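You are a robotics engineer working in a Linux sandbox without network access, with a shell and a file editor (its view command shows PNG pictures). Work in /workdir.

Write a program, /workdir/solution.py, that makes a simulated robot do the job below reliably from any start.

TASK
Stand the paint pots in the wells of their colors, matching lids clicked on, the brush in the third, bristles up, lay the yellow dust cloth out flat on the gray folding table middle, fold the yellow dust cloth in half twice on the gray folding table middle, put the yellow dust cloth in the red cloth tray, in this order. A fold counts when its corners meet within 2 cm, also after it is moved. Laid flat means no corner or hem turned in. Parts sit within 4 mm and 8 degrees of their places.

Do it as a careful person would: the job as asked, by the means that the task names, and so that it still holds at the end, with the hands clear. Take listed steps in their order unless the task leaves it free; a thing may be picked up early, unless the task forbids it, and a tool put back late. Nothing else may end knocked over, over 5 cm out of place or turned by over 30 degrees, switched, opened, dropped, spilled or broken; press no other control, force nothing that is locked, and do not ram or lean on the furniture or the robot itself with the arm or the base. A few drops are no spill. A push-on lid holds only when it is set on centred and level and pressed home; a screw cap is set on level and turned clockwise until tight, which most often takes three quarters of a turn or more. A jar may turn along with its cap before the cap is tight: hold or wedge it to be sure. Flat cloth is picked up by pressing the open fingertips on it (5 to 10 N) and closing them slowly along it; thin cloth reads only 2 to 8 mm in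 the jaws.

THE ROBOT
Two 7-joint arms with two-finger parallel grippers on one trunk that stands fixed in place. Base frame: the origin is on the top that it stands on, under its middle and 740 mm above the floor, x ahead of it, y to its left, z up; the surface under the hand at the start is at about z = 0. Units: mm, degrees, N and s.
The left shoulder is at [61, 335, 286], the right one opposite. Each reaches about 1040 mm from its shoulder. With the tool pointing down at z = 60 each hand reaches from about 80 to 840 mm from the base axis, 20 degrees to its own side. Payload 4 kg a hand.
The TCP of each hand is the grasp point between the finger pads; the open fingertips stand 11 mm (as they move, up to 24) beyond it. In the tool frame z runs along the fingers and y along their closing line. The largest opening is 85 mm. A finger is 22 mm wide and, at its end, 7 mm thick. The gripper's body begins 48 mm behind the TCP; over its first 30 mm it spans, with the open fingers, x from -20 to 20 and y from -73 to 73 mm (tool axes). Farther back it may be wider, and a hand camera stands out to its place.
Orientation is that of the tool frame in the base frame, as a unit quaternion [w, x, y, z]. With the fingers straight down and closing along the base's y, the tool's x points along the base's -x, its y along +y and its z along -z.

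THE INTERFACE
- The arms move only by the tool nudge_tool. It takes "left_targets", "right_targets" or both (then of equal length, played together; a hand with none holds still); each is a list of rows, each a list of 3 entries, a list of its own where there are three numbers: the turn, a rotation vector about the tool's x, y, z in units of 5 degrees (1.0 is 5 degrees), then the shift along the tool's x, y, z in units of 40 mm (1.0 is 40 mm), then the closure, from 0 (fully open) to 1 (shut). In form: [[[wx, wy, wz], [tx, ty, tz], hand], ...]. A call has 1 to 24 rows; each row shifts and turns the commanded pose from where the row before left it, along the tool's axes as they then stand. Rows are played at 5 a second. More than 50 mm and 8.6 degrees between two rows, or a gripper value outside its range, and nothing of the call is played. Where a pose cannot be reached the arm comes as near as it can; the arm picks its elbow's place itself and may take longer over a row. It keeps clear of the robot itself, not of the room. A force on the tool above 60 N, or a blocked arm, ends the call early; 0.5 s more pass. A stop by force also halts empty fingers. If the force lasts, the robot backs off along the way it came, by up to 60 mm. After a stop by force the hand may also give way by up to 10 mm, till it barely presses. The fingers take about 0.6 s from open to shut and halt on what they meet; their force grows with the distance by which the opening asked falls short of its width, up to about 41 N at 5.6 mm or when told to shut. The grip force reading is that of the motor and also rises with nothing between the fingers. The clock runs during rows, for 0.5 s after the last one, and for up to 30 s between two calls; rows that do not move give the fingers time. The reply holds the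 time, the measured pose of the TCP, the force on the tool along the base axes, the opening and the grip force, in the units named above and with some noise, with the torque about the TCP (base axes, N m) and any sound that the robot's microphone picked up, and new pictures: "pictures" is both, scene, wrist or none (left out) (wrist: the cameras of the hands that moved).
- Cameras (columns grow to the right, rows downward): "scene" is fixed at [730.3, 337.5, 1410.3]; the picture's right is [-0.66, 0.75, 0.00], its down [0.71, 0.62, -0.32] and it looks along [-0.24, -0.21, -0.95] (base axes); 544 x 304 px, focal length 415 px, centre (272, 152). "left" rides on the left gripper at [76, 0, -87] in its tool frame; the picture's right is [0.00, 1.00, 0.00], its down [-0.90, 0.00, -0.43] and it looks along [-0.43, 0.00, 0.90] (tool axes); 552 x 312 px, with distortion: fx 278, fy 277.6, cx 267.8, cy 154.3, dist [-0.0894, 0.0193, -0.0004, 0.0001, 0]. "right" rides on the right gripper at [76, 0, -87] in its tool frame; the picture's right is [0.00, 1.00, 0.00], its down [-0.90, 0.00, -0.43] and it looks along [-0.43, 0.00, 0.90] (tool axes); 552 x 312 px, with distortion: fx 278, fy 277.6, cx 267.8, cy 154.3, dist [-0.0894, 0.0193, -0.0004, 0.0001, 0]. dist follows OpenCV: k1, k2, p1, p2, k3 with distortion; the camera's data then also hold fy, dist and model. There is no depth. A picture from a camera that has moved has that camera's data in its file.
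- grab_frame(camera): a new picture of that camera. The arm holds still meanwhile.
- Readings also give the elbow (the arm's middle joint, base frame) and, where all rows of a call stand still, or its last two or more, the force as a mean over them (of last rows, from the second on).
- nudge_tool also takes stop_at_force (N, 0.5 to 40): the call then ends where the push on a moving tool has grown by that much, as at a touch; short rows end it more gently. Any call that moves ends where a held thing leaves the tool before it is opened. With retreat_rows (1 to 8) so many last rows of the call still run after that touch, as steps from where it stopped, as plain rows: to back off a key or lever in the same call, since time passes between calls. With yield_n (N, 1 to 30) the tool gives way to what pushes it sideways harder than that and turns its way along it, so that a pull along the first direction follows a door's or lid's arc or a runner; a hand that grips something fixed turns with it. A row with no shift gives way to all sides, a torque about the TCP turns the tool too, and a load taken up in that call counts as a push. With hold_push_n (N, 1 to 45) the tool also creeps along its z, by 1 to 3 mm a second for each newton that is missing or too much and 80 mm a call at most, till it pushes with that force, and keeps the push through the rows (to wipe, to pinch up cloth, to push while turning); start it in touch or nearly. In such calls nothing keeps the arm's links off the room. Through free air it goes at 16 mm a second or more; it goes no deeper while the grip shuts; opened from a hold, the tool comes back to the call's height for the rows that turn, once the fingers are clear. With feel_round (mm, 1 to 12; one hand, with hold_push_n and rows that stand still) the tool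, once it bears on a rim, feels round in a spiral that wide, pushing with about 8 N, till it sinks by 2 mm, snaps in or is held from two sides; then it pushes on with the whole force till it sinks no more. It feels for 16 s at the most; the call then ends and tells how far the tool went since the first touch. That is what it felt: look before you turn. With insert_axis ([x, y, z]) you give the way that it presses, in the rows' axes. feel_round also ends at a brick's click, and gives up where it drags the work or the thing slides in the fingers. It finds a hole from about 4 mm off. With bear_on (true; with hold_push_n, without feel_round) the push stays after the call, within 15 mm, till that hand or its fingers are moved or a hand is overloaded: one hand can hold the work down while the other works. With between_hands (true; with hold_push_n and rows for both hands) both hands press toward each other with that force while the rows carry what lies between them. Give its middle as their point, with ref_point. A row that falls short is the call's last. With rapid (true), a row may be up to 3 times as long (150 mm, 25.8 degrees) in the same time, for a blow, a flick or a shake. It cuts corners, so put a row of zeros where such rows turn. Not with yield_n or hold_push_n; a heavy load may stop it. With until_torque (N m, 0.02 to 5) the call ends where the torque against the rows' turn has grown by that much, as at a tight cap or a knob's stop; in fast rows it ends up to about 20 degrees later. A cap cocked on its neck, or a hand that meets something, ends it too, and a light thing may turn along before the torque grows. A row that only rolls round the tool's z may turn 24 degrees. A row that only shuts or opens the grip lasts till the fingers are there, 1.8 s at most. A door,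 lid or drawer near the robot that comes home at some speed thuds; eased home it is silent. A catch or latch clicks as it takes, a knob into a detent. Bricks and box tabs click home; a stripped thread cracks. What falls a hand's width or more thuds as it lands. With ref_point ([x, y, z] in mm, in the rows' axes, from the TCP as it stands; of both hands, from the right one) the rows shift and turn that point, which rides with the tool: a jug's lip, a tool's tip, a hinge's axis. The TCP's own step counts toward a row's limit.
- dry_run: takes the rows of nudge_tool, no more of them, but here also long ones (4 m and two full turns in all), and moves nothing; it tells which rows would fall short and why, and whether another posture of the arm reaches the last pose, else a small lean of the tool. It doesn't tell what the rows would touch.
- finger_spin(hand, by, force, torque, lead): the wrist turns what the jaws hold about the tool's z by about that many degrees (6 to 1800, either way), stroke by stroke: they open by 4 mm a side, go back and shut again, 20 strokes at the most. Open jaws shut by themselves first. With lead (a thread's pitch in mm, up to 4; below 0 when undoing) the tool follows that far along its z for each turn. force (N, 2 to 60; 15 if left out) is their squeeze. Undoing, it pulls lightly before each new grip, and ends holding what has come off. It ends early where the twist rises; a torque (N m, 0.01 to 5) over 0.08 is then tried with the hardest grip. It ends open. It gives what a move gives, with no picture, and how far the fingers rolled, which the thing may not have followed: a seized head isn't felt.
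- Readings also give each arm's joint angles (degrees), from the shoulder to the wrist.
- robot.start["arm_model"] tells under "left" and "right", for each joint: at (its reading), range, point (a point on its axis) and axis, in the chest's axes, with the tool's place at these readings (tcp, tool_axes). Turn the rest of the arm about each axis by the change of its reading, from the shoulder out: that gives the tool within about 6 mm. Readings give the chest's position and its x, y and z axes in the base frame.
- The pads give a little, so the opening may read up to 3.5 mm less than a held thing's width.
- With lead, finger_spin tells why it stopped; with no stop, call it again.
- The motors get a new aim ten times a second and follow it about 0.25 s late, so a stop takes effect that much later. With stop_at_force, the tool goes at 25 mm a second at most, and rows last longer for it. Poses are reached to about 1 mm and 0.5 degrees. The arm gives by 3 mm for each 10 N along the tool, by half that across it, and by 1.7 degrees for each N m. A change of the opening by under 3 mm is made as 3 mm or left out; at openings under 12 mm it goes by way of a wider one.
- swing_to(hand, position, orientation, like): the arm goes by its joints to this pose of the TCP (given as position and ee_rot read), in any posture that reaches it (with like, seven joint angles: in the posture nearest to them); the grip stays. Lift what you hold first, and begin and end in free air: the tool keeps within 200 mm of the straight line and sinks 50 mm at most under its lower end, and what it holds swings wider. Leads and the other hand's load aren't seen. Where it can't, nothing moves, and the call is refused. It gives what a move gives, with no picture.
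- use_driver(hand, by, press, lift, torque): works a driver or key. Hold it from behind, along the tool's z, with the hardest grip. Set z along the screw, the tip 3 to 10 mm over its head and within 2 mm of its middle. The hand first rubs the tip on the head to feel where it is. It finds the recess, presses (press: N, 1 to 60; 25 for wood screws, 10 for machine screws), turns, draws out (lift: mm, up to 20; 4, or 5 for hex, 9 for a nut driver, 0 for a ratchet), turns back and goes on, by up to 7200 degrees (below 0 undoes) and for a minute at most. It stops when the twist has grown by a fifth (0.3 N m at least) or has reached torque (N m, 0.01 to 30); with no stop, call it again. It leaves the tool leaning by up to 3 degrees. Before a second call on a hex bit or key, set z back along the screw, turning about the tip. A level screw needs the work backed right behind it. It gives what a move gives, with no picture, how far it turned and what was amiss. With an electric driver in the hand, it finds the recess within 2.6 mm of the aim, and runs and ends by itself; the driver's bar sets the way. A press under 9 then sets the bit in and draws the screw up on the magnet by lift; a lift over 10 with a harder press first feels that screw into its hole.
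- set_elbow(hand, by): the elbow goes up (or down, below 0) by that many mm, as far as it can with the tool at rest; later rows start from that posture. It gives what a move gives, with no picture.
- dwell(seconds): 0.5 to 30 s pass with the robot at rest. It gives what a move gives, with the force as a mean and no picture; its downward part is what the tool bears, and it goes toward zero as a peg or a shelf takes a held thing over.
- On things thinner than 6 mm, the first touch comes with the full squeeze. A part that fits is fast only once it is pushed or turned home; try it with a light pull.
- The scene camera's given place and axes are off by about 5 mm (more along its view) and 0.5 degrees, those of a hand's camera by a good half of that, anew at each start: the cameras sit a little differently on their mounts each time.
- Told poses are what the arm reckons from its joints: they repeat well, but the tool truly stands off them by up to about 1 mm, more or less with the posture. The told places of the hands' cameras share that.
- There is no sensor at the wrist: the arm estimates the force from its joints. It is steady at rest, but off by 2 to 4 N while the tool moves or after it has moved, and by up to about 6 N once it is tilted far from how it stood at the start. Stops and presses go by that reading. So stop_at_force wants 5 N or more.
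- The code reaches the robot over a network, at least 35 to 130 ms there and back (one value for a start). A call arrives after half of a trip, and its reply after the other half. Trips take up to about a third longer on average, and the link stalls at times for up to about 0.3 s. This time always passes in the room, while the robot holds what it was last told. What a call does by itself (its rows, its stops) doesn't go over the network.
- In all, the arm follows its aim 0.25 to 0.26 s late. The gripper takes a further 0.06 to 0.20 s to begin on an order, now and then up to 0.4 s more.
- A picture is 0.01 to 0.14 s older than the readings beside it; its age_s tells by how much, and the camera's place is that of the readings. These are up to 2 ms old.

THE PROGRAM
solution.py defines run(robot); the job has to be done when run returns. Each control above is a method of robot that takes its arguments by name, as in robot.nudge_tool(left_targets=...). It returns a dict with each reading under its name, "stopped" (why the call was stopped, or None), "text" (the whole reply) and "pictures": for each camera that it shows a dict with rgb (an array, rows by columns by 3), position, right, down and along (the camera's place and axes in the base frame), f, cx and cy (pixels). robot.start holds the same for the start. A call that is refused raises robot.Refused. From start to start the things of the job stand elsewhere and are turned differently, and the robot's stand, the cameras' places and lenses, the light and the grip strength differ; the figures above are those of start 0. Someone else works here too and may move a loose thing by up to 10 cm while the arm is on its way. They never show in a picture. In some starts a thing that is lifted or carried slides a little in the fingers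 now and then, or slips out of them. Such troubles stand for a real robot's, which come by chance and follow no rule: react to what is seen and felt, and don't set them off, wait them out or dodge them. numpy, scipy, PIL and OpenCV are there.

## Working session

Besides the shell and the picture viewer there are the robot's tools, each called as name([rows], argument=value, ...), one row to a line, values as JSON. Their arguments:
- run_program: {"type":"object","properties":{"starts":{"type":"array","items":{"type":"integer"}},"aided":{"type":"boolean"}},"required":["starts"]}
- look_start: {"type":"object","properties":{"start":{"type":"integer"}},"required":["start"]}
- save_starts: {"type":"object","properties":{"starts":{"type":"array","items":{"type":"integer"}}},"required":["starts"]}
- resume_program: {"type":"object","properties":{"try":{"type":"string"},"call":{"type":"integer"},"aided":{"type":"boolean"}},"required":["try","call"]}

Start 0 reads:
clock: 0.0
left_position: [503.0, 494.3, 257.2]
left_ee_rot: [0.0, 0.0, 1.0, 0.0]
left_wrist_force: [0.0, 0.0, 0.0]
left_ft_torque: [0.0, 0.0, 0.0]
left_gripper_width: 85.2
left_grip_force: 0.0
left_joint angles: [7.9, 28.5, 44.8, 85.5, -20.4, 74.4, -141.0]
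left_elbow: [264.2, 308.9, 653.1]
right_position: [375.9, -9.2, 336.4]
right_ee_rot: [-0.001, 0.001, 1.0, 0.0]
right_wrist_force: [0.0, 0.0, 0.0]
right_ft_torque: [0.0, 0.0, 0.0]
right_gripper_width: 85.2
right_grip_force: 0.0
right_joint angles: [44.9, 19.2, -0.5, 77.6, 0.1, 83.2, 134.5]
right_elbow: [161.8, -236.1, 683.0]
chest position: [0.1, -0.0, 285.9]
chest axes: [[1.0, -0.0002, 0.0], [0.0002, 1.0, 0.0], [0.0, 0.0, 1.0]]
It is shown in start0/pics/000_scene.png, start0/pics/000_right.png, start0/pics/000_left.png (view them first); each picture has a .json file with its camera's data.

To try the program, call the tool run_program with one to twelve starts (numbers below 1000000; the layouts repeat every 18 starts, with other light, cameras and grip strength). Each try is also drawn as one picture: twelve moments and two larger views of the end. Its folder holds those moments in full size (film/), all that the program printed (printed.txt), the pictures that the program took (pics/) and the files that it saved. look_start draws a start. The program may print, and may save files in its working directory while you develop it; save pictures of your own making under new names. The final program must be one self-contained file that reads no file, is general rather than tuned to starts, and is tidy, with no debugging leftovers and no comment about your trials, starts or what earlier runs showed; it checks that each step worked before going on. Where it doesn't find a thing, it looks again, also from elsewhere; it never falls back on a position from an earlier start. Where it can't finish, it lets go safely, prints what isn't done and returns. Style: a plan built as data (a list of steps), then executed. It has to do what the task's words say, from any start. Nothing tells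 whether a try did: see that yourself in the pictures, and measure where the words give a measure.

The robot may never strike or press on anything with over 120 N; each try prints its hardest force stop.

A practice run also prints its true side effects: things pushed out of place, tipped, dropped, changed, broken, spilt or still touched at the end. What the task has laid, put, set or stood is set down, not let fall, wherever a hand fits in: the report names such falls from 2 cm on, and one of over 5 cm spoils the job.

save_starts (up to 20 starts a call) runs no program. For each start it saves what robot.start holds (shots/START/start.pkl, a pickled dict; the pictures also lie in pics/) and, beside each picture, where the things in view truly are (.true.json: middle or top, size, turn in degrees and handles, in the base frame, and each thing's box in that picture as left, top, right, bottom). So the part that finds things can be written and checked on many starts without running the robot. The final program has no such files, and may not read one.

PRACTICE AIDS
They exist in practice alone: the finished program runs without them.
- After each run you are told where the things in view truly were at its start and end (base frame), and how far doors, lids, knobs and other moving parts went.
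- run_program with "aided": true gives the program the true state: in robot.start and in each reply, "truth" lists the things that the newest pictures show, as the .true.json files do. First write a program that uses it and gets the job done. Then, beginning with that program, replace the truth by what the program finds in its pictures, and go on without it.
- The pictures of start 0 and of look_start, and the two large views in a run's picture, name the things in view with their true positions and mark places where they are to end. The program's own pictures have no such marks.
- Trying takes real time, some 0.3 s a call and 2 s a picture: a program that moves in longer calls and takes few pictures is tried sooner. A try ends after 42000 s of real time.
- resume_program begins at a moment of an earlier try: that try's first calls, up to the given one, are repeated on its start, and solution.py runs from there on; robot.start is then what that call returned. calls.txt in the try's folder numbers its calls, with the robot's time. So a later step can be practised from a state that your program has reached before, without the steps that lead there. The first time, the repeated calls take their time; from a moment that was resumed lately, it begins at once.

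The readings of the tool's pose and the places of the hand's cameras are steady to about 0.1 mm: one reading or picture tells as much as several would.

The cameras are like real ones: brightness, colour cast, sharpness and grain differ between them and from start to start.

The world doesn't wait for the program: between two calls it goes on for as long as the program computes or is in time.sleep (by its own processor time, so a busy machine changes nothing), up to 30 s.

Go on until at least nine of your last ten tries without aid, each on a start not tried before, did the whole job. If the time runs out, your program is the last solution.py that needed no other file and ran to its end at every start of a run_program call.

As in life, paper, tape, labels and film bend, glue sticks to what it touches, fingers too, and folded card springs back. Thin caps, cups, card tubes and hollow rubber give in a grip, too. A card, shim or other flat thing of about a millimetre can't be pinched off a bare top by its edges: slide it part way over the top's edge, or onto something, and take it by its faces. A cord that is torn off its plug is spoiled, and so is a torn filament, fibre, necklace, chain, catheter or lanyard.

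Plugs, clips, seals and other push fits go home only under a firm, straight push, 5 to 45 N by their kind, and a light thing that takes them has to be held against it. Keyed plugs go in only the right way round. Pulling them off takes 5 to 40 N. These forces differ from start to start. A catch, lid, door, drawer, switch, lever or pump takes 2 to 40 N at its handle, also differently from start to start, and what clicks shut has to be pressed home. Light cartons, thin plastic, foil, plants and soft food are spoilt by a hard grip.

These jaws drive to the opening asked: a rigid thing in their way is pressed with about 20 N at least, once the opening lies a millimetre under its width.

```bash
cd /workdir; ls -laR . | head -50; cat start0/pics/*.json | head -200; nproc; free -g; python3 -V; pip list 2>/dev/null
```

```text
.:
total 16
drwxr-xr-x  4 agent agent 4096 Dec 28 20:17 .
drwxr-xr-x 22 root  root  4096 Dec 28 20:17 ..
drwxr-xr-x  2 agent agent 4096 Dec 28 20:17 pics
drwxr-xr-x  3 agent agent 4096 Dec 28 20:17 start0

./pics:
total 8
drwxr-xr-x 2 agent agent 4096 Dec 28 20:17 .
drwxr-xr-x 4 agent agent 4096 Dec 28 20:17 ..

./start0:
total 12
drwxr-xr-x 3 agent agent 4096 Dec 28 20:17 .
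drwxr-xr-x 4 agent agent 4096 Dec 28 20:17 ..
drwxr-xr-x 2 agent agent 4096 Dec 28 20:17 pics

./start0/pics:
total 748
drwxr-xr-x 2 agent agent   4096 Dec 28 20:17 .
drwxr-xr-x 3 agent agent   4096 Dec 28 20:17 ..
-rw-r--r-- 1 agent agent    270 Jan  1  1970 000_left.json
-rw-r--r-- 1 agent agent 214515 Jan  1  1970 000_left.png
-rw-r--r-- 1 agent agent    269 Jan  1  1970 000_right.json
-rw-r--r-- 1 agent agent 257714 Jan  1  1970 000_right.png
-rw-r--r-- 1 agent agent    196 Jan  1  1970 000_scene.json
-rw-r--r-- 1 agent agent 266484 Jan  1  1970 000_scene.png
{"position": [426.4, 494.2, 344.3], "right": [-0.0004, 1.0, -0.0002], "down": [0.9031, 0.0006, 0.4296], "along": [0.4296, -0.0, -0.9031], "f": 278.0, "cx": 267.8, "cy": 154.3, "fy": 277.6, "dist": [-0.0894, 0.0193, -0.0004, 0.0001, 0], "model": "radial", "age_s": 0.048}{"position": [299.4, -8.9, 422.1], "right": [0.001, 1.0, 0.0001], "down": [0.9034, -0.001, 0.4289], "along": [0.4289, -0.0003, -0.9034], "f": 278.0, "cx": 267.8, "cy": 154.3, "fy": 277.6, "dist": [-0.0894, 0.0193, -0.0004, 0.0001, 0], "model": "radial", "age_s": 0.025}{"position": [730.3, 337.5, 1410.3], "right": [-0.6566, 0.7542, 0.0], "down": [0.7146, 0.6222, -0.3197], "along": [-0.2411, -0.2099, -0.9475], "f": 415.0, "cx": 272.0, "cy": 152.0, "age_s": 0.068}2
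               total        used        free      shared  buff/cache   available
Mem:               3           0           3           0           0           3
Swap:              0           0           0
Python 3.13.15
```

View /workdir/start0/pics/000_scene.png

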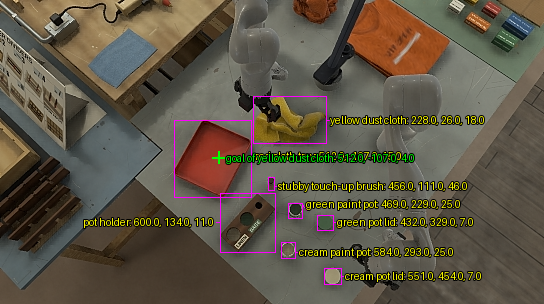

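View /workdir/start0/pics/000_right.png

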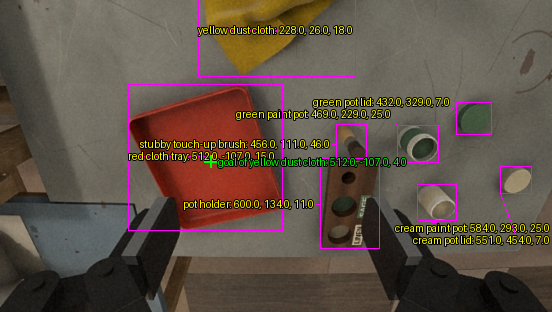

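View /workdir/start0/pics/000_left.png

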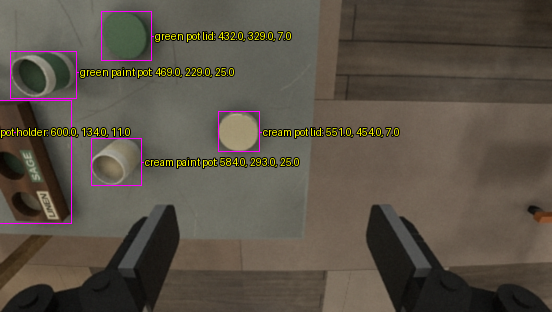

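save_starts(starts=[0,1,2,3,4,5,6,7,8,9,10,11,12,13,14,15,16,17])

```text
shots/0: start.pkl, pics/000_scene.true.json, pics/000_right.true.json, pics/000_left.true.json
shots/1: start.pkl, pics/000_scene.true.json, pics/000_right.true.json, pics/000_left.true.json
shots/2: start.pkl, pics/000_scene.true.json, pics/000_right.true.json, pics/000_left.true.json
shots/3: start.pkl, pics/000_scene.true.json, pics/000_right.true.json, pics/000_left.true.json
shots/4: start.pkl, pics/000_scene.true.json, pics/000_right.true.json, pics/000_left.true.json
shots/5: start.pkl, pics/000_scene.true.json, pics/000_right.true.json, pics/000_left.true.json
shots/6: start.pkl, pics/000_scene.true.json, pics/000_right.true.json, pics/000_left.true.json
shots/7: start.pkl, pics/000_scene.true.json, pics/000_right.true.json, pics/000_left.true.json
shots/8: start.pkl, pics/000_scene.true.json, pics/000_right.true.json, pics/000_left.true.json
shots/9: start.pkl, pics/000_scene.true.json, pics/000_right.true.json, pics/000_left.true.json
shots/10: start.pkl, pics/000_scene.true.json, pics/000_right.true.json, pics/000_left.true.json
shots/11: start.pkl, pics/000_scene.true.json, pics/000_right.true.json, pics/000_left.true.json
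shots/12: start.pkl, pics/000_scene.true.json, pics/000_right.true.json, pics/000_left.true.json
shots/13: start.pkl, pics/000_scene.true.json, pics/000_right.true.json, pics/000_left.true.json
shots/14: start.pkl, pics/000_scene.true.json, pics/000_right.true.json, pics/000_left.true.json
shots/15: start.pkl, pics/000_scene.true.json, pics/000_right.true.json, pics/000_left.true.json
shots/16: start.pkl, pics/000_scene.true.json, pics/000_right.true.json, pics/000_left.true.json
shots/17: start.pkl, pics/000_scene.true.json, pics/000_right.true.json, pics/000_left.true.json
```

```bash
cd /workdir; ls -R shots | head -40; ls pics | head; cat shots/0/*/*.true.json 2>/dev/null | head -100; python3 -c "import numpy, scipy, cv2, PIL; print(numpy.__version__, scipy.__version__, cv2.__version__, PIL.__version__)"; python3 -c "import matplotlib" ; python3 -c "import mujoco"; which gcc g++ cc
```

```text
shots:
0
1
10
11
12
13
14
15
16
17
2
3
4
5
6
7
8
9

shots/0:
pics
start.pkl

shots/0/pics:
000_left.json
000_left.png
000_left.true.json
000_right.json
000_right.png
000_right.true.json
000_scene.json
000_scene.png
000_scene.true.json

shots/1:
pics
start.pkl

shots/1/pics:
{"time_s": 0.0, "things": [{"name": "cream paint pot", "centre": [584.0, 293.0, 25.0], "size": [44.0, 44.0, 50.0], "yaw": 178.0, "tilt": 0, "foot_top_z": [0.0, 50.0], "box": [91, 138, 141, 185]}, {"name": "green paint pot", "centre": [469.0, 229.0, 25.0], "size": [44.0, 44.0, 50.0], "yaw": 10.0, "tilt": 0, "foot_top_z": [0.0, 50.0], "box": [10, 51, 76, 98]}, {"name": "stubby touch-up brush", "centre": [456.0, 111.0, 46.0], "size": [22.0, 22.0, 92.0], "yaw": -176.0, "tilt": 0, "foot_top_z": [0.0, 92.0]}, {"name": "cream pot lid", "centre": [551.0, 454.0, 7.0], "size": [51.0, 51.0, 13.0], "yaw": -146.0, "tilt":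 0, "foot_top_z": [0.0, 13.0], "box": [218, 111, 259, 151]}, {"name": "green pot lid", "centre": [432.0, 329.0, 7.0], "size": [51.0, 51.0, 13.0], "yaw": -97.0, "tilt": 0, "foot_top_z": [0.0, 13.0], "box": [101, 11, 151, 60]}, {"name": "yellow dust cloth", "centre": [228.0, 26.0, 18.0], "corners": [[369.0, -51.0, 1.0], [249.0, 95.0, 9.0], [122.0, 89.0, 7.0], [199.0, -96.0, 16.0]], "top_z": 61.0, "own_corners": [[260.0, 78.0, 1.0], [122.0, 89.0, 7.0], [182.0, -81.0, 1.0], [369.0, -51.0, 1.0]], "lies_open": 0.33}, {"name": "gray folding table middle", "top": [200.0, 100.0, 0.0], "size": [400.0, 400.0], "yaw": 180.0}, {"name": "red cloth tray inside", "top": [512.0, -107.0, 4.0], "size": [214.0, 184.0], "yaw": -164.0}, {"name": "red cloth tray", "centre": [512.0, -107.0, 15.0], "size": [225.0, 195.0, 30.0], "yaw": -164.0, "tilt": 0, "foot_top_z": [0.0, 30.0]}, {"name": "pot holder", "centre": [600.0, 134.0, 11.0], "size": [186.0, 80.0, 22.0], "yaw": 180.0, "tilt": 0, "foot_top_z": [0.0, 22.0], "box": [-23, 100, 71, 223]}]}{"time_s": 0.0, "things": [{"name": "cream paint pot", "centre": [584.0, 293.0, 25.0], "size": [44.0, 44.0, 50.0], "yaw": 178.0, "tilt": 0, "foot_top_z": [0.0, 50.0], "box": [417, 184, 456, 220]}, {"name": "green paint pot", "centre": [469.0, 229.0, 25.0], "size": [44.0, 44.0, 50.0], "yaw": 10.0, "tilt": 0, "foot_top_z": [0.0, 50.0], "box": [397, 125, 438, 162]}, {"name": "stubby touch-up brush", "centre": [456.0, 111.0, 46.0], "size": [22.0, 22.0, 92.0], "yaw": -176.0, "tilt": 0, "foot_top_z": [0.0, 92.0], "box": [336, 124, 366, 161]}, {"name": "cream pot lid", "centre": [551.0, 454.0, 7.0], "size": [51.0, 51.0, 13.0], "yaw": -146.0, "tilt": 0, "foot_top_z": [0.0, 13.0], "box": [500, 166, 531, 193]}, {"name": "green pot lid", "centre": [432.0, 329.0, 7.0],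 "size": [51.0, 51.0, 13.0], "yaw": -97.0, "tilt": 0, "foot_top_z": [0.0, 13.0], "box": [456, 102, 491, 134]}, {"name": "yellow dust cloth", "centre": [228.0, 26.0, 18.0], "corners": [[369.0, -51.0, 1.0], [249.0, 95.0, 9.0], [122.0, 89.0, 7.0], [199.0, -96.0, 16.0]], "top_z": 61.0, "own_corners": [[260.0, 78.0, 1.0], [122.0, 89.0, 7.0], [182.0, -81.0, 1.0], [369.0, -51.0, 1.0]], "lies_open": 0.33, "box": [198, -20, 355, 76]}, {"name": "gray folding table middle", "top": [200.0, 100.0, 0.0], "size": [400.0, 400.0], "yaw": 180.0}, {"name": "red cloth tray inside", "top": [512.0, -107.0, 4.0], "size": [214.0, 184.0], "yaw": -164.0}, {"name": "red cloth tray", "centre": [512.0, -107.0, 15.0], "size": [225.0, 195.0, 30.0], "yaw": -164.0, "tilt": 0, "foot_top_z": [0.0, 30.0], "box": [128, 84, 282, 230]}, {"name": "pot holder", "centre": [600.0, 134.0, 11.0], "size": [186.0, 80.0, 22.0], "yaw": 180.0, "tilt": 0, "foot_top_z": [0.0, 22.0], "box": [320, 158, 379, 248]}]}{"time_s": 0.0, "things": [{"name": "cream paint pot", "centre": [584.0, 293.0, 25.0], "size": [44.0, 44.0, 50.0], "yaw": 178.0, "tilt": 0, "foot_top_z": [0.0, 50.0], "box": [281, 242, 295, 258]}, {"name": "green paint pot", "centre": [469.0, 229.0, 25.0], "size": [44.0, 44.0, 50.0], "yaw": 10.0, "tilt": 0, "foot_top_z": [0.0, 50.0], "box": [288, 203, 302, 218]}, {"name": "stubby touch-up brush", "centre": [456.0, 111.0, 46.0], "size": [22.0, 22.0, 92.0], "yaw": -176.0, "tilt": 0, "foot_top_z": [0.0, 92.0], "box": [268, 177, 274, 190]}, {"name": "cream pot lid", "centre": [551.0, 454.0, 7.0], "size": [51.0, 51.0, 13.0], "yaw": -146.0, "tilt": 0, "foot_top_z": [0.0, 13.0], "box": [324, 268, 341, 284]}, {"name": "green pot lid", "centre": [432.0, 329.0, 7.0], "size": [51.0, 51.0, 13.0], "yaw": -97.0, "tilt": 0, "foot_top_z":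 [0.0, 13.0], "box": [317, 215, 333, 230]}, {"name": "yellow dust cloth", "centre": [228.0, 26.0, 18.0], "corners": [[369.0, -51.0, 1.0], [249.0, 95.0, 9.0], [122.0, 89.0, 7.0], [199.0, -96.0, 16.0]], "top_z": 61.0, "own_corners": [[260.0, 78.0, 1.0], [122.0, 89.0, 7.0], [182.0, -81.0, 1.0], [369.0, -51.0, 1.0]], "lies_open": 0.33, "box": [253, 96, 326, 143]}, {"name": "gray folding table middle", "top": [200.0, 100.0, 0.0], "size": [400.0, 400.0], "yaw": 180.0}, {"name": "red cloth tray inside", "top": [512.0, -107.0, 4.0], "size": [214.0, 184.0], "yaw": -164.0}, {"name": "red cloth tray", "centre": [512.0, -107.0, 15.0], "size": [225.0, 195.0, 30.0], "yaw": -164.0, "tilt": 0, "foot_top_z": [0.0, 30.0], "box": [174, 120, 251, 197]}, {"name": "pot holder", "centre": [600.0, 134.0, 11.0], "size": [186.0, 80.0, 22.0], "yaw": 180.0, "tilt": 0, "foot_top_z": [0.0, 22.0], "box": [220, 193, 275, 252]}]}2.3.5 1.16.1 4.12.0 12.3.0Traceback (most recent call last):
  File "<string>", line 1, in <module>
    import matplotlib
ModuleNotFoundError: No module named 'matplotlib'
which: no gcc in (/usr/local/sbin:/usr/local/bin:/usr/sbin:/usr/bin:/sbin:/bin)
which: no g++ in (/usr/local/sbin:/usr/local/bin:/usr/sbin:/usr/bin:/sbin:/bin)
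which: no cc in (/usr/local/sbin:/usr/local/bin:/usr/sbin:/usr/bin:/sbin:/bin)
```

```bash
cd /workdir; cat > /tmp/a.py <<'E'
import json,pickle,numpy as np
from PIL import Image
for s in range(18):
    t=json.load(open(f'shots/{s}/pics/000_scene.true.json'))
    st=pickle.load(open(f'shots/{s}/start.pkl','rb'))
    print('==',s,st['left_position'],st['right_position'],st['pictures']['scene']['position'], st['pictures']['scene']['rgb'].shape, st['pictures']['scene']['f'], st['pictures']['left']['rgb'].shape,st['pictures']['left']['f'])
    for th in t['things']:
        print('   ',th['name'],th.get('centre',th.get('top')),th.get('size'),th.get('yaw'),th.get('own_corners',''),th.get('lies_open',''),th.get('top_z',''))
st=pickle.load(open(f'shots/0/start.pkl','rb'))
for k,v in st.items():
    if k!='pictures': print(k,v)
print({k:v for k,v in st['pictures']['left'].items() if k!='rgb'})
E
python3 /tmp/a.py
```

```text
== 0 [503.0, 494.3, 257.2] [375.9, -9.2, 336.4] [ 730.3  337.5 1410.3] (304, 544, 3) 415.0 (312, 552, 3) 278.0
    cream paint pot [584.0, 293.0, 25.0] [44.0, 44.0, 50.0] 178.0   
    green paint pot [469.0, 229.0, 25.0] [44.0, 44.0, 50.0] 10.0   
    stubby touch-up brush [456.0, 111.0, 46.0] [22.0, 22.0, 92.0] -176.0   
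    cream pot lid [551.0, 454.0, 7.0] [51.0, 51.0, 13.0] -146.0   
    green pot lid [432.0, 329.0, 7.0] [51.0, 51.0, 13.0] -97.0   
    yellow dust cloth [228.0, 26.0, 18.0] None None [[260.0, 78.0, 1.0], [122.0, 89.0, 7.0], [182.0, -81.0, 1.0], [369.0, -51.0, 1.0]] 0.33 61.0
    gray folding table middle [200.0, 100.0, 0.0] [400.0, 400.0] 180.0   
    red cloth tray inside [512.0, -107.0, 4.0] [214.0, 184.0] -164.0   
    red cloth tray [512.0, -107.0, 15.0] [225.0, 195.0, 30.0] -164.0   
    pot holder [600.0, 134.0, 11.0] [186.0, 80.0, 22.0] 180.0   
== 1 [499.9, 541.0, 297.7] [372.2, -56.1, 341.7] [ 425.1  194.6 1142. ] (304, 544, 3) 331.8 (312, 552, 3) 278.0
    cream paint pot [561.0, 241.0, 25.0] [44.0, 44.0, 50.0] -164.0   
    green paint pot [575.0, 332.0, 25.0] [44.0, 44.0, 50.0] 8.0   
    stubby touch-up brush [436.0, 114.0, 46.0] [22.0, 22.0, 92.0] 163.0   
    cream pot lid [421.0, 229.0, 7.0] [51.0, 51.0, 13.0] 91.0   
    green pot lid [471.0, 317.0, 7.0] [51.0, 51.0, 13.0] 130.0   
    yellow dust cloth [276.0, 95.0, 21.0] None None [[304.0, 162.0, 1.0], [173.0, 184.0, 11.0], [199.0, -11.0, 3.0], [414.0, 54.0, 1.0]] 0.32 73.0
    gray folding table middle [200.0, 100.0, 0.0] [400.0, 400.0] -180.0   
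    red cloth tray inside [490.0, -77.0, 4.0] [214.0, 184.0] 152.0   
    red cloth tray [490.0, -77.0, 15.0] [225.0, 195.0, 30.0] 152.0   
    pot holder [600.0, 134.0, 11.0] [186.0, 80.0, 22.0] -180.0   
== 2 [425.1, 520.0, 296.7] [375.7, 21.2, 346.0] [ -48.7   81.1 1121.7] (304, 544, 3) 340.2 (312, 552, 3) 278.0
    cream paint pot [397.0, 222.0, 25.0] [44.0, 44.0, 50.0] -90.0   
    green paint pot [470.0, 255.0, 25.0] [44.0, 44.0, 50.0] -31.0   
    stubby touch-up brush [395.0, 141.0, 46.0] [22.0, 22.0, 92.0] -159.0   
    cream pot lid [440.0, 340.0, 7.0] [51.0, 51.0, 13.0] 50.0   
    green pot lid [337.0, 314.0, 7.0] [51.0, 51.0, 13.0] 76.0   
    yellow dust cloth [203.0, 98.0, 17.0] None None [[250.0, 155.0, 1.0], [116.0, 188.0, 1.0], [115.0, 32.0, 1.0], [340.0, 14.0, 15.0]] 0.36 57.0
    gray folding table middle [150.0, 100.0, 0.0] [400.0, 400.0] -180.0   
    red cloth tray inside [497.0, -89.0, 4.0] [214.0, 184.0] -153.0   
    red cloth tray [497.0, -89.0, 15.0] [225.0, 195.0, 30.0] -153.0   
    pot holder [550.0, 134.0, 11.0] [186.0, 80.0, 22.0] -180.0   
== 3 [449.8, 305.3, 315.6] [372.7, -47.9, 349.1] [ 561.4  215.2 1410. ] (304, 544, 3) 410.7 (312, 552, 3) 278.0
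    cream paint pot [507.0, 161.0, 25.0] [44.0, 44.0, 50.0] -177.0   
    green paint pot [485.0, 370.0, 25.0] [44.0, 44.0, 50.0] 168.0   
    stubby touch-up brush [471.0, 43.0, 46.0] [22.0, 22.0, 92.0] 165.0   
    cream pot lid [535.0, 293.0, 7.0] [51.0, 51.0, 13.0] 157.0   
    green pot lid [651.0, 368.0, 7.0] [51.0, 51.0, 13.0] 125.0   
    yellow dust cloth [299.0, -15.0, 22.0] None None [[340.0, 35.0, 1.0], [207.0, 53.0, 1.0], [223.0, -98.0, 2.0], [419.0, -72.0, 36.0]] 0.32 71.0
    gray folding table middle [250.0, 50.0, 0.0] [400.0, 400.0] 180.0   
    red cloth tray inside [528.0, -96.0, 4.0] [214.0, 184.0] 177.0   
    red cloth tray [528.0, -96.0, 15.0] [225.0, 195.0, 30.0] 177.0   
    pot holder [650.0, 84.0, 11.0] [186.0, 80.0, 22.0] 180.0   
== 4 [409.3, 543.6, 331.2] [369.1, 72.0, 350.0] [ 480.   329.9 1121. ] (304, 544, 3) 371.8 (312, 552, 3) 278.0
    cream paint pot [623.0, 383.0, 25.0] [44.0, 44.0, 50.0] 22.0   
    green paint pot [291.0, 362.0, 25.0] [44.0, 44.0, 50.0] -105.0   
    stubby touch-up brush [427.0, 136.0, 46.0] [22.0, 22.0, 92.0] 159.0   
    cream pot lid [462.0, 297.0, 7.0] [51.0, 51.0, 13.0] -90.0   
    green pot lid [458.0, 447.0, 7.0] [51.0, 51.0, 13.0] 153.0   
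    yellow dust cloth [247.0, 175.0, 22.0] None None [[306.0, 220.0, 1.0], [190.0, 243.0, 1.0], [138.0, 98.0, 2.0], [353.0, 108.0, 1.0]] 0.31 66.0
    gray folding table middle [200.0, 150.0, 0.0] [400.0, 400.0] 180.0   
    red cloth tray inside [605.0, 20.0, 4.0] [214.0, 184.0] 180.0   
    red cloth tray [605.0, 20.0, 15.0] [225.0, 195.0, 30.0] 180.0   
    pot holder [600.0, 184.0, 11.0] [186.0, 80.0, 22.0] 180.0   
== 5 [508.3, 366.0, 277.5] [453.4, -78.8, 342.3] [ 268.   160.6 1173.3] (304, 544, 3) 338.7 (312, 552, 3) 278.0
    cream paint pot [645.0, 364.0, 25.0] [44.0, 44.0, 50.0] 3.0   
    green paint pot [636.0, 174.0, 25.0] [44.0, 44.0, 50.0] -71.0   
    stubby touch-up brush [504.0, 130.0, 46.0] [22.0, 22.0, 92.0] -176.0   
    cream pot lid [628.0, 258.0, 7.0] [51.0, 51.0, 13.0] -178.0   
    green pot lid [415.0, 322.0, 7.0] [51.0, 51.0, 13.0] 129.0   
    yellow dust cloth [239.0, -48.0, 25.0] None None [[271.0, 24.0, 1.0], [135.0, -8.0, 1.0], [191.0, -119.0, 2.0], [361.0, -88.0, 1.0]] 0.26 73.0
    gray folding table middle [250.0, 50.0, 0.0] [400.0, 400.0] 180.0   
    red cloth tray inside [621.0, -118.0, 4.0] [214.0, 184.0] -156.0   
    red cloth tray [621.0, -118.0, 15.0] [225.0, 195.0, 30.0] -156.0   
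    pot holder [650.0, 84.0, 11.0] [186.0, 80.0, 22.0] 180.0   
== 6 [225.2, 765.0, 297.9] [372.1, 48.7, 246.9] [  45.1  409.3 1190.2] (304, 544, 3) 417.6 (312, 552, 3) 278.0
    cream paint pot [600.0, 293.0, 25.0] [44.0, 44.0, 50.0] -132.0   
    green paint pot [470.0, 296.0, 25.0] [44.0, 44.0, 50.0] -156.0   
    stubby touch-up brush [472.0, 199.0, 46.0] [22.0, 22.0, 92.0] 178.0   
    cream pot lid [378.0, 454.0, 7.0] [51.0, 51.0, 13.0] -75.0   
    green pot lid [579.0, 429.0, 7.0] [51.0, 51.0, 13.0] 68.0   
    yellow dust cloth [236.0, 91.0, 21.0] None None [[252.0, 144.0, 1.0], [121.0, 141.0, 23.0], [195.0, -2.0, 9.0], [375.0, 55.0, 3.0]] 0.28 68.0
    red cloth tray inside [567.0, -36.0, 4.0] [214.0, 184.0] 168.0   
    red cloth tray [567.0, -36.0, 15.0] [225.0, 195.0, 30.0] 168.0   
    pot holder [600.0, 184.0, 11.0] [186.0, 80.0, 22.0] 180.0   
== 7 [474.1, 523.1, 323.3] [373.7, 45.7, 308.2] [ 260.1  230.3 1139.1] (304, 544, 3) 293.5 (312, 552, 3) 278.0
    cream paint pot [652.0, 415.0, 25.0] [44.0, 44.0, 50.0] 2.0   
    green paint pot [452.0, 270.0, 25.0] [44.0, 44.0, 50.0] -179.0   
    stubby touch-up brush [436.0, 136.0, 46.0] [22.0, 22.0, 92.0] 163.0   
    cream pot lid [413.0, 355.0, 7.0] [51.0, 51.0, 13.0] 25.0   
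    green pot lid [469.0, 432.0, 7.0] [51.0, 51.0, 13.0] -2.0   
    yellow dust cloth [262.0, 143.0, 20.0] None None [[302.0, 202.0, 1.0], [159.0, 209.0, 1.0], [229.0, 52.0, 12.0], [378.0, 88.0, 1.0]] 0.29 69.0
    gray folding table middle [200.0, 150.0, 0.0] [400.0, 400.0] 180.0   
    red cloth tray inside [565.0, -28.0, 4.0] [214.0, 184.0] -157.0   
    red cloth tray [565.0, -28.0, 15.0] [225.0, 195.0, 30.0] -157.0   
    pot holder [600.0, 184.0, 11.0] [186.0, 80.0, 22.0] 180.0   
== 8 [481.5, 502.5, 277.4] [376.0, -6.2, 269.2] [ 494.4  375.6 1086.8] (304, 544, 3) 307.2 (312, 552, 3) 278.0
    cream paint pot [602.0, 406.0, 25.0] [44.0, 44.0, 50.0] 44.0   
    green paint pot [686.0, 264.0, 25.0] [44.0, 44.0, 50.0] -42.0   
    stubby touch-up brush [436.0, 147.0, 46.0] [22.0, 22.0, 92.0] -157.0   
    cream pot lid [448.0, 277.0, 7.0] [51.0, 51.0, 13.0] 145.0   
    green pot lid [472.0, 361.0, 7.0] [51.0, 51.0, 13.0] 161.0   
    yellow dust cloth [192.0, 86.0, 21.0] None None [[229.0, 115.0, 1.0], [79.0, 139.0, 3.0], [118.0, 7.0, 2.0], [324.0, 45.0, 1.0]] 0.28 62.0
    red cloth tray inside [541.0, -72.0, 4.0] [214.0, 184.0] -170.0   
    red cloth tray [541.0, -72.0, 15.0] [225.0, 195.0, 30.0] -170.0   
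    pot holder [600.0, 134.0, 11.0] [186.0, 80.0, 22.0] -180.0   
== 9 [513.9, 444.9, 261.9] [376.3, -16.7, 284.7] [ 405.2   71.1 1484.7] (304, 544, 3) 388.8 (312, 552, 3) 278.0
    cream paint pot [346.0, 300.0, 25.0] [44.0, 44.0, 50.0] 18.0   
    green paint pot [488.0, 218.0, 25.0] [44.0, 44.0, 50.0] -117.0   
    stubby touch-up brush [405.0, 117.0, 46.0] [22.0, 22.0, 92.0] -158.0   
    cream pot lid [540.0, 323.0, 7.0] [51.0, 51.0, 13.0] -16.0   
    green pot lid [618.0, 198.0, 7.0] [51.0, 51.0, 13.0] -72.0   
    yellow dust cloth [197.0, 23.0, 20.0] None None [[252.0, 67.0, 1.0], [127.0, 72.0, 1.0], [93.0, -15.0, 1.0], [295.0, -97.0, 1.0]] 0.32 67.0
    gray folding table middle [150.0, 50.0, 0.0] [400.0, 400.0] 180.0   
    red cloth tray inside [550.0, -118.0, 4.0] [214.0, 184.0] 177.0   
    pot holder [550.0, 84.0, 11.0] [186.0, 80.0, 22.0] 180.0   
    red cloth tray [550.0, -118.0, 15.0] [225.0, 195.0, 30.0] 177.0   
== 10 [417.5, 348.4, 319.3] [373.9, -41.3, 338.1] [ 380.3  173.1 1114.9] (304, 544, 3) 246.7 (312, 552, 3) 278.0
    cream paint pot [742.0, 256.0, 25.0] [44.0, 44.0, 50.0] 121.0   
    green paint pot [640.0, 369.0, 25.0] [44.0, 44.0, 50.0] 179.0   
    stubby touch-up brush [531.0, 38.0, 46.0] [22.0, 22.0, 92.0] 158.0   
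    cream pot lid [381.0, 368.0, 7.0] [51.0, 51.0, 13.0] -70.0   
    green pot lid [498.0, 163.0, 7.0] [51.0, 51.0, 13.0] -157.0   
    yellow dust cloth [259.0, 56.0, 22.0] None None [[262.0, 132.0, 1.0], [138.0, 107.0, 14.0], [199.0, -33.0, 1.0], [410.0, 22.0, 1.0]] 0.32 70.0
    gray folding table middle [250.0, 100.0, 0.0] [400.0, 400.0] -180.0   
    red cloth tray inside [580.0, -134.0, 4.0] [214.0, 184.0] -176.0   
    red cloth tray [580.0, -134.0, 15.0] [225.0, 195.0, 30.0] -176.0   
    pot holder [650.0, 134.0, 11.0] [186.0, 80.0, 22.0] -180.0   
== 11 [405.4, 448.3, 278.3] [375.4, 18.1, 342.8] [ 538.5  214.1 1077.1] (304, 544, 3) 280.0 (312, 552, 3) 278.0
    cream paint pot [648.0, 468.0, 25.0] [44.0, 44.0, 50.0] 75.0   
    green paint pot [521.0, 474.0, 25.0] [44.0, 44.0, 50.0] -144.0   
    stubby touch-up brush [526.0, 271.0, 46.0] [22.0, 22.0, 92.0] -156.0   
    cream pot lid [650.0, 353.0, 7.0] [51.0, 51.0, 13.0] -156.0   
    green pot lid [435.0, 459.0, 7.0] [51.0, 51.0, 13.0] -165.0   
    yellow dust cloth [290.0, 200.0, 21.0] None None [[340.0, 246.0, 1.0], [241.0, 299.0, 1.0], [182.0, 134.0, 1.0], [395.0, 114.0, 1.0]] 0.33 61.0
    gray folding table middle [250.0, 150.0, 0.0] [400.0, 400.0] 180.0   
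    red cloth tray inside [530.0, -6.0, 4.0] [214.0, 184.0] 164.0   
    red cloth tray [530.0, -6.0, 15.0] [225.0, 195.0, 30.0] 164.0   
    pot holder [650.0, 184.0, 11.0] [186.0, 80.0, 22.0] 180.0   
== 12 [492.3, 520.3, 240.9] [375.8, -0.6, 310.3] [ 690.3  458.  1411.8] (304, 544, 3) 417.6 (312, 552, 3) 278.0
    cream paint pot [630.0, 234.0, 25.0] [44.0, 44.0, 50.0] -31.0   
    green paint pot [548.0, 400.0, 25.0] [44.0, 44.0, 50.0] 113.0   
    stubby touch-up brush [502.0, 121.0, 46.0] [22.0, 22.0, 92.0] -142.0   
    cream pot lid [675.0, 363.0, 7.0] [51.0, 51.0, 13.0] 12.0   
    green pot lid [458.0, 334.0, 7.0] [51.0, 51.0, 13.0] 153.0   
    yellow dust cloth [278.0, 47.0, 18.0] None None [[327.0, 94.0, 1.0], [197.0, 115.0, 1.0], [180.0, -45.0, 2.0], [403.0, -5.0, 1.0]] 0.34 61.0
    gray folding table middle [250.0, 100.0, 0.0] [400.0, 400.0] -180.0   
    red cloth tray inside [587.0, -51.0, 4.0] [214.0, 184.0] -162.0   
    red cloth tray [587.0, -51.0, 15.0] [225.0, 195.0, 30.0] -162.0   
    pot holder [650.0, 134.0, 11.0] [186.0, 80.0, 22.0] -180.0   
== 13 [455.6, 296.4, 335.7] [372.1, -55.6, 301.7] [  35.6  -17.  1090.1] (304, 544, 3) 240.7 (312, 552, 3) 278.0
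    cream paint pot [728.0, 247.0, 25.0] [44.0, 44.0, 50.0] 1.0   
    green paint pot [496.0, 302.0, 25.0] [44.0, 44.0, 50.0] 179.0   
    stubby touch-up brush [500.0, 68.0, 46.0] [22.0, 22.0, 92.0] -161.0   
    cream pot lid [622.0, 193.0, 7.0] [51.0, 51.0, 13.0] 5.0   
    green pot lid [481.0, 141.0, 7.0] [51.0, 51.0, 13.0] 95.0   
    yellow dust cloth [178.0, 42.0, 18.0] None None [[233.0, 102.0, 1.0], [106.0, 147.0, 1.0], [87.0, -17.0, 2.0], [304.0, -47.0, 1.0]] 0.35 53.0
    gray folding table middle [250.0, 50.0, 0.0] [400.0, 400.0] -180.0   
    red cloth tray inside [561.0, -166.0, 4.0] [214.0, 184.0] 172.0   
    red cloth tray [561.0, -166.0, 15.0] [225.0, 195.0, 30.0] 172.0   
    pot holder [650.0, 84.0, 11.0] [186.0, 80.0, 22.0] -180.0   
== 14 [423.2, 427.9, 323.0] [373.1, -46.3, 312.6] [ 510.4  411.6 1060.7] (304, 544, 3) 406.8 (312, 552, 3) 278.0
    cream paint pot [520.0, 325.0, 25.0] [44.0, 44.0, 50.0] 148.0   
    green paint pot [612.0, 319.0, 25.0] [44.0, 44.0, 50.0] 138.0   
    stubby touch-up brush [430.0, 185.0, 46.0] [22.0, 22.0, 92.0] -152.0   
    cream pot lid [524.0, 227.0, 7.0] [51.0, 51.0, 13.0] -108.0   
    green pot lid [449.0, 115.0, 7.0] [51.0, 51.0, 13.0] -173.0   
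    yellow dust cloth [222.0, 102.0, 22.0] None None [[286.0, 146.0, 1.0], [184.0, 219.0, 14.0], [129.0, 52.0, 12.0], [291.0, -36.0, 1.0]] 0.29 71.0
    red cloth tray inside [529.0, -94.0, 4.0] [214.0, 184.0] 144.0   
    red cloth tray [529.0, -94.0, 15.0] [225.0, 195.0, 30.0] 144.0   
    pot holder [600.0, 134.0, 11.0] [186.0, 80.0, 22.0] -180.0   
== 15 [382.1, 543.6, 327.1] [374.9, 30.9, 337.2] [ -18.2  108.4 1123.3] (304, 544, 3) 304.0 (312, 552, 3) 278.0
    cream paint pot [265.0, 386.0, 25.0] [44.0, 44.0, 50.0] -178.0   
    green paint pot [432.0, 110.0, 25.0] [44.0, 44.0, 50.0] 92.0   
    stubby touch-up brush [453.0, 203.0, 46.0] [22.0, 22.0, 92.0] -151.0   
    cream pot lid [550.0, 287.0, 7.0] [51.0, 51.0, 13.0] 173.0   
    green pot lid [470.0, 501.0, 7.0] [51.0, 51.0, 13.0] -127.0   
    yellow dust cloth [174.0, 125.0, 24.0] None None [[189.0, 202.0, 1.0], [76.0, 198.0, 15.0], [125.0, 39.0, 14.0], [312.0, 70.0, 1.0]] 0.29 73.0
    gray folding table middle [200.0, 150.0, 0.0] [400.0, 400.0] 180.0   
    red cloth tray inside [489.0, -58.0, 4.0] [214.0, 184.0] -167.0   
    red cloth tray [489.0, -58.0, 15.0] [225.0, 195.0, 30.0] -167.0   
    pot holder [600.0, 184.0, 11.0] [186.0, 80.0, 22.0] 180.0   
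== 16 [499.1, 530.8, 269.3] [374.7, 34.3, 327.0] [  22.9    9.5 1096.8] (304, 544, 3) 268.8 (312, 552, 3) 278.0
    cream paint pot [508.0, 444.0, 25.0] [44.0, 44.0, 50.0] -137.0   
    green paint pot [653.0, 360.0, 25.0] [44.0, 44.0, 50.0] -140.0   
    stubby touch-up brush [448.0, 133.0, 46.0] [22.0, 22.0, 92.0] -179.0   
    cream pot lid [628.0, 248.0, 7.0] [51.0, 51.0, 13.0] -55.0   
    green pot lid [432.0, 301.0, 7.0] [51.0, 51.0, 13.0] -27.0   
    yellow dust cloth [199.0, 114.0, 21.0] None None [[241.0, 183.0, 1.0], [92.0, 144.0, 1.0], [144.0, 35.0, 2.0], [263.0, 131.0, 10.0]] 0.3 63.0
    gray folding table middle [200.0, 100.0, 0.0] [400.0, 400.0] 180.0   
    red cloth tray inside [479.0, -101.0, 4.0] [214.0, 184.0] 164.0   
    red cloth tray [479.0, -101.0, 15.0] [225.0, 195.0, 30.0] 164.0   
    pot holder [600.0, 134.0, 11.0] [186.0, 80.0, 22.0] 180.0   
== 17 [433.3, 421.3, 243.5] [376.4, 7.2, 312.3] [-9.7700e+01  4.0000e-01  1.0659e+03] (304, 544, 3) 331.9 (312, 552, 3) 278.0
    cream paint pot [489.0, 180.0, 25.0] [44.0, 44.0, 50.0] -178.0   
    green paint pot [454.0, 442.0, 25.0] [44.0, 44.0, 50.0] 85.0   
    stubby touch-up brush [502.0, 97.0, 46.0] [22.0, 22.0, 92.0] 153.0   
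    cream pot lid [602.0, 351.0, 7.0] [51.0, 51.0, 13.0] 41.0   
    green pot lid [513.0, 289.0, 7.0] [51.0, 51.0, 13.0] 9.0   
    yellow dust cloth [216.0, 63.0, 19.0] None None [[274.0, 103.0, 1.0], [154.0, 156.0, 1.0], [104.0, 18.0, 3.0], [307.0, -66.0, 1.0]] 0.34 69.0
    gray folding table middle [250.0, 100.0, 0.0] [400.0, 400.0] 180.0   
    red cloth tray inside [537.0, -74.0, 4.0] [214.0, 184.0] 155.0   
    red cloth tray [537.0, -74.0, 15.0] [225.0, 195.0, 30.0] 155.0   
    pot holder [650.0, 134.0, 11.0] [186.0, 80.0, 22.0] 180.0   
stopped None
text clock: 0.0
left_position: [503.0, 494.3, 257.2]
left_ee_rot: [0.0, 0.0, 1.0, 0.0]
left_wrist_force: [0.0, 0.0, 0.0]
left_ft_torque: [0.0, 0.0, 0.0]
left_gripper_width: 85.2
left_grip_force: 0.0
left_joint angles: [7.9, 28.5, 44.8, 85.5, -20.4, 74.4, -141.0]
left_elbow: [264.2, 308.9, 653.1]
right_position: [375.9, -9.2, 336.4]
right_ee_rot: [-0.001, 0.001, 1.0, 0.0]
right_wrist_force: [0.0, 0.0, 0.0]
right_ft_torque: [0.0, 0.0, 0.0]
right_gripper_width: 85.2
right_grip_force: 0.0
right_joint angles: [44.9, 19.2, -0.5, 77.6, 0.1, 83.2, 134.5]
right_elbow: [161.8, -236.1, 683.0]
chest position: [0.1, -0.0, 285.9]
chest axes: [[1.0, -0.0002, 0.0], [0.0002, 1.0, 0.0], [0.0, 0.0, 1.0]]
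clock 0.0
left_position [503.0, 494.3, 257.2]
left_ee_rot [0.0, 0.0, 1.0, 0.0]
left_wrist_force [0.0, 0.0, 0.0]
left_ft_torque [0.0, 0.0, 0.0]
left_gripper_width 85.2
left_grip_force 0.0
left_joint angles [7.9, 28.5, 44.8, 85.5, -20.4, 74.4, -141.0]
left_elbow [264.2, 308.9, 653.1]
right_position [375.9, -9.2, 336.4]
right_ee_rot [-0.001, 0.001, 1.0, 0.0]
right_wrist_force [0.0, 0.0, 0.0]
right_ft_torque [0.0, 0.0, 0.0]
right_gripper_width 85.2
right_grip_force 0.0
right_joint angles [44.9, 19.2, -0.5, 77.6, 0.1, 83.2, 134.5]
right_elbow [161.8, -236.1, 683.0]
chest position [0.1, -0.0, 285.9]
chest axes [[1.0, -0.0002, 0.0], [0.0002, 1.0, 0.0], [0.0, 0.0, 1.0]]
arm_model {'left': {'at': [7.85, 28.53, 44.82, 85.47, -20.44, 74.43, -141.0], 'range': [[-175.0, 175.0], [-126.0, 126.0], [-175.0, 175.0], [2.0, 145.0], [-175.0, 175.0], [-117.0, 117.0], [-175.0, 175.0]], 'point': [[60.0, 330.0, -128.3], [60.7, 335.3, 0.0], [161.1, 327.9, 184.9], [264.0, 309.2, 367.6], [423.3, 430.5, 309.5], [502.7, 494.6, 281.1], [502.8, 494.5, 113.6]], 'axis': [[0.0, 0.0, -1.0], [0.1366, 0.9906, 0.0], [0.4731, -0.0652, 0.8786], [-0.5166, 0.7872, 0.3367], [0.7487, 0.6061, -0.2684], [-0.6291, 0.7773, 0.0003], [-0.0001, 0.0003, -1.0]], 'slides': [False, False, False, False, False, False, False], 'tcp': [502.8, 494.5, -28.4], 'tool_axes': [[-1.0, 0.0002, 0.0001], [0.0002, 1.0, 0.0003], [-0.0001, 0.0003, -1.0]]}, 'right': {'at': [44.93, 19.2, -0.46, 77.59, 0.08, 83.22, 134.54], 'range': [[-175.0, 175.0], [-126.0, 126.0], [-175.0, 175.0], [2.0, 145.0], [-175.0, 175.0], [-117.0, 117.0], [-175.0, 175.0]], 'point': [[60.0, -330.0, -128.3], [63.8, -333.8, 0.0], [117.3, -289.5, 198.7], [161.7, -236.1, 397.4], [302.6, -84.3, 372.8], [376.3, -9.3, 360.2], [376.0, -9.1, 192.8]], 'axis': [[0.0, 0.0, 1.0], [-0.7062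, 0.708, 0.0], [-0.2329, -0.2323, -0.9444], [-0.7116, 0.7026, 0.0027], [-0.6974, -0.7068, 0.1183], [-0.7117, 0.7025, 0.0012], [0.0011, -0.0006, 1.0]], 'slides': [False, False, False, False, False, False, False], 'tcp': [375.9, -9.0, 50.7], 'tool_axes': [[-1.0, 0.0014, 0.0011], [0.0014, 1.0, 0.0006], [-0.0011, 0.0006, -1.0]]}}
{'position': array([426.4, 494.2, 344.3]), 'right': array([-4.e-04,  1.e+00, -2.e-04]), 'down': array([9.031e-01, 6.000e-04, 4.296e-01]), 'along': array([ 0.4296, -0.    , -0.9031]), 'f': 278.0, 'cx': 267.8, 'cy': 154.3, 'fy': 277.6, 'dist': array([-0.0894,  0.0193, -0.0004,  0.0001,  0.    ]), 'model': 'radial', 'age_s': 0.048}
```

```bash
cd /workdir; mkdir -p v; cat > /tmp/a.py <<'E'
import json,pickle,numpy as np
from PIL import Image
for cam in ['scene','left','right']:
  for g in range(2):
    ims=[pickle.load(open(f'shots/{s}/start.pkl','rb'))['pictures'][cam]['rgb'] for s in range(g*9,g*9+9)]
    rows=[np.hstack(ims[i*3:i*3+3]) for i in range(3)]
    Image.fromarray(np.vstack(rows)).save(f'v/{cam}{g}.png')
E
python3 /tmp/a.py
```

```text
(no output)
```

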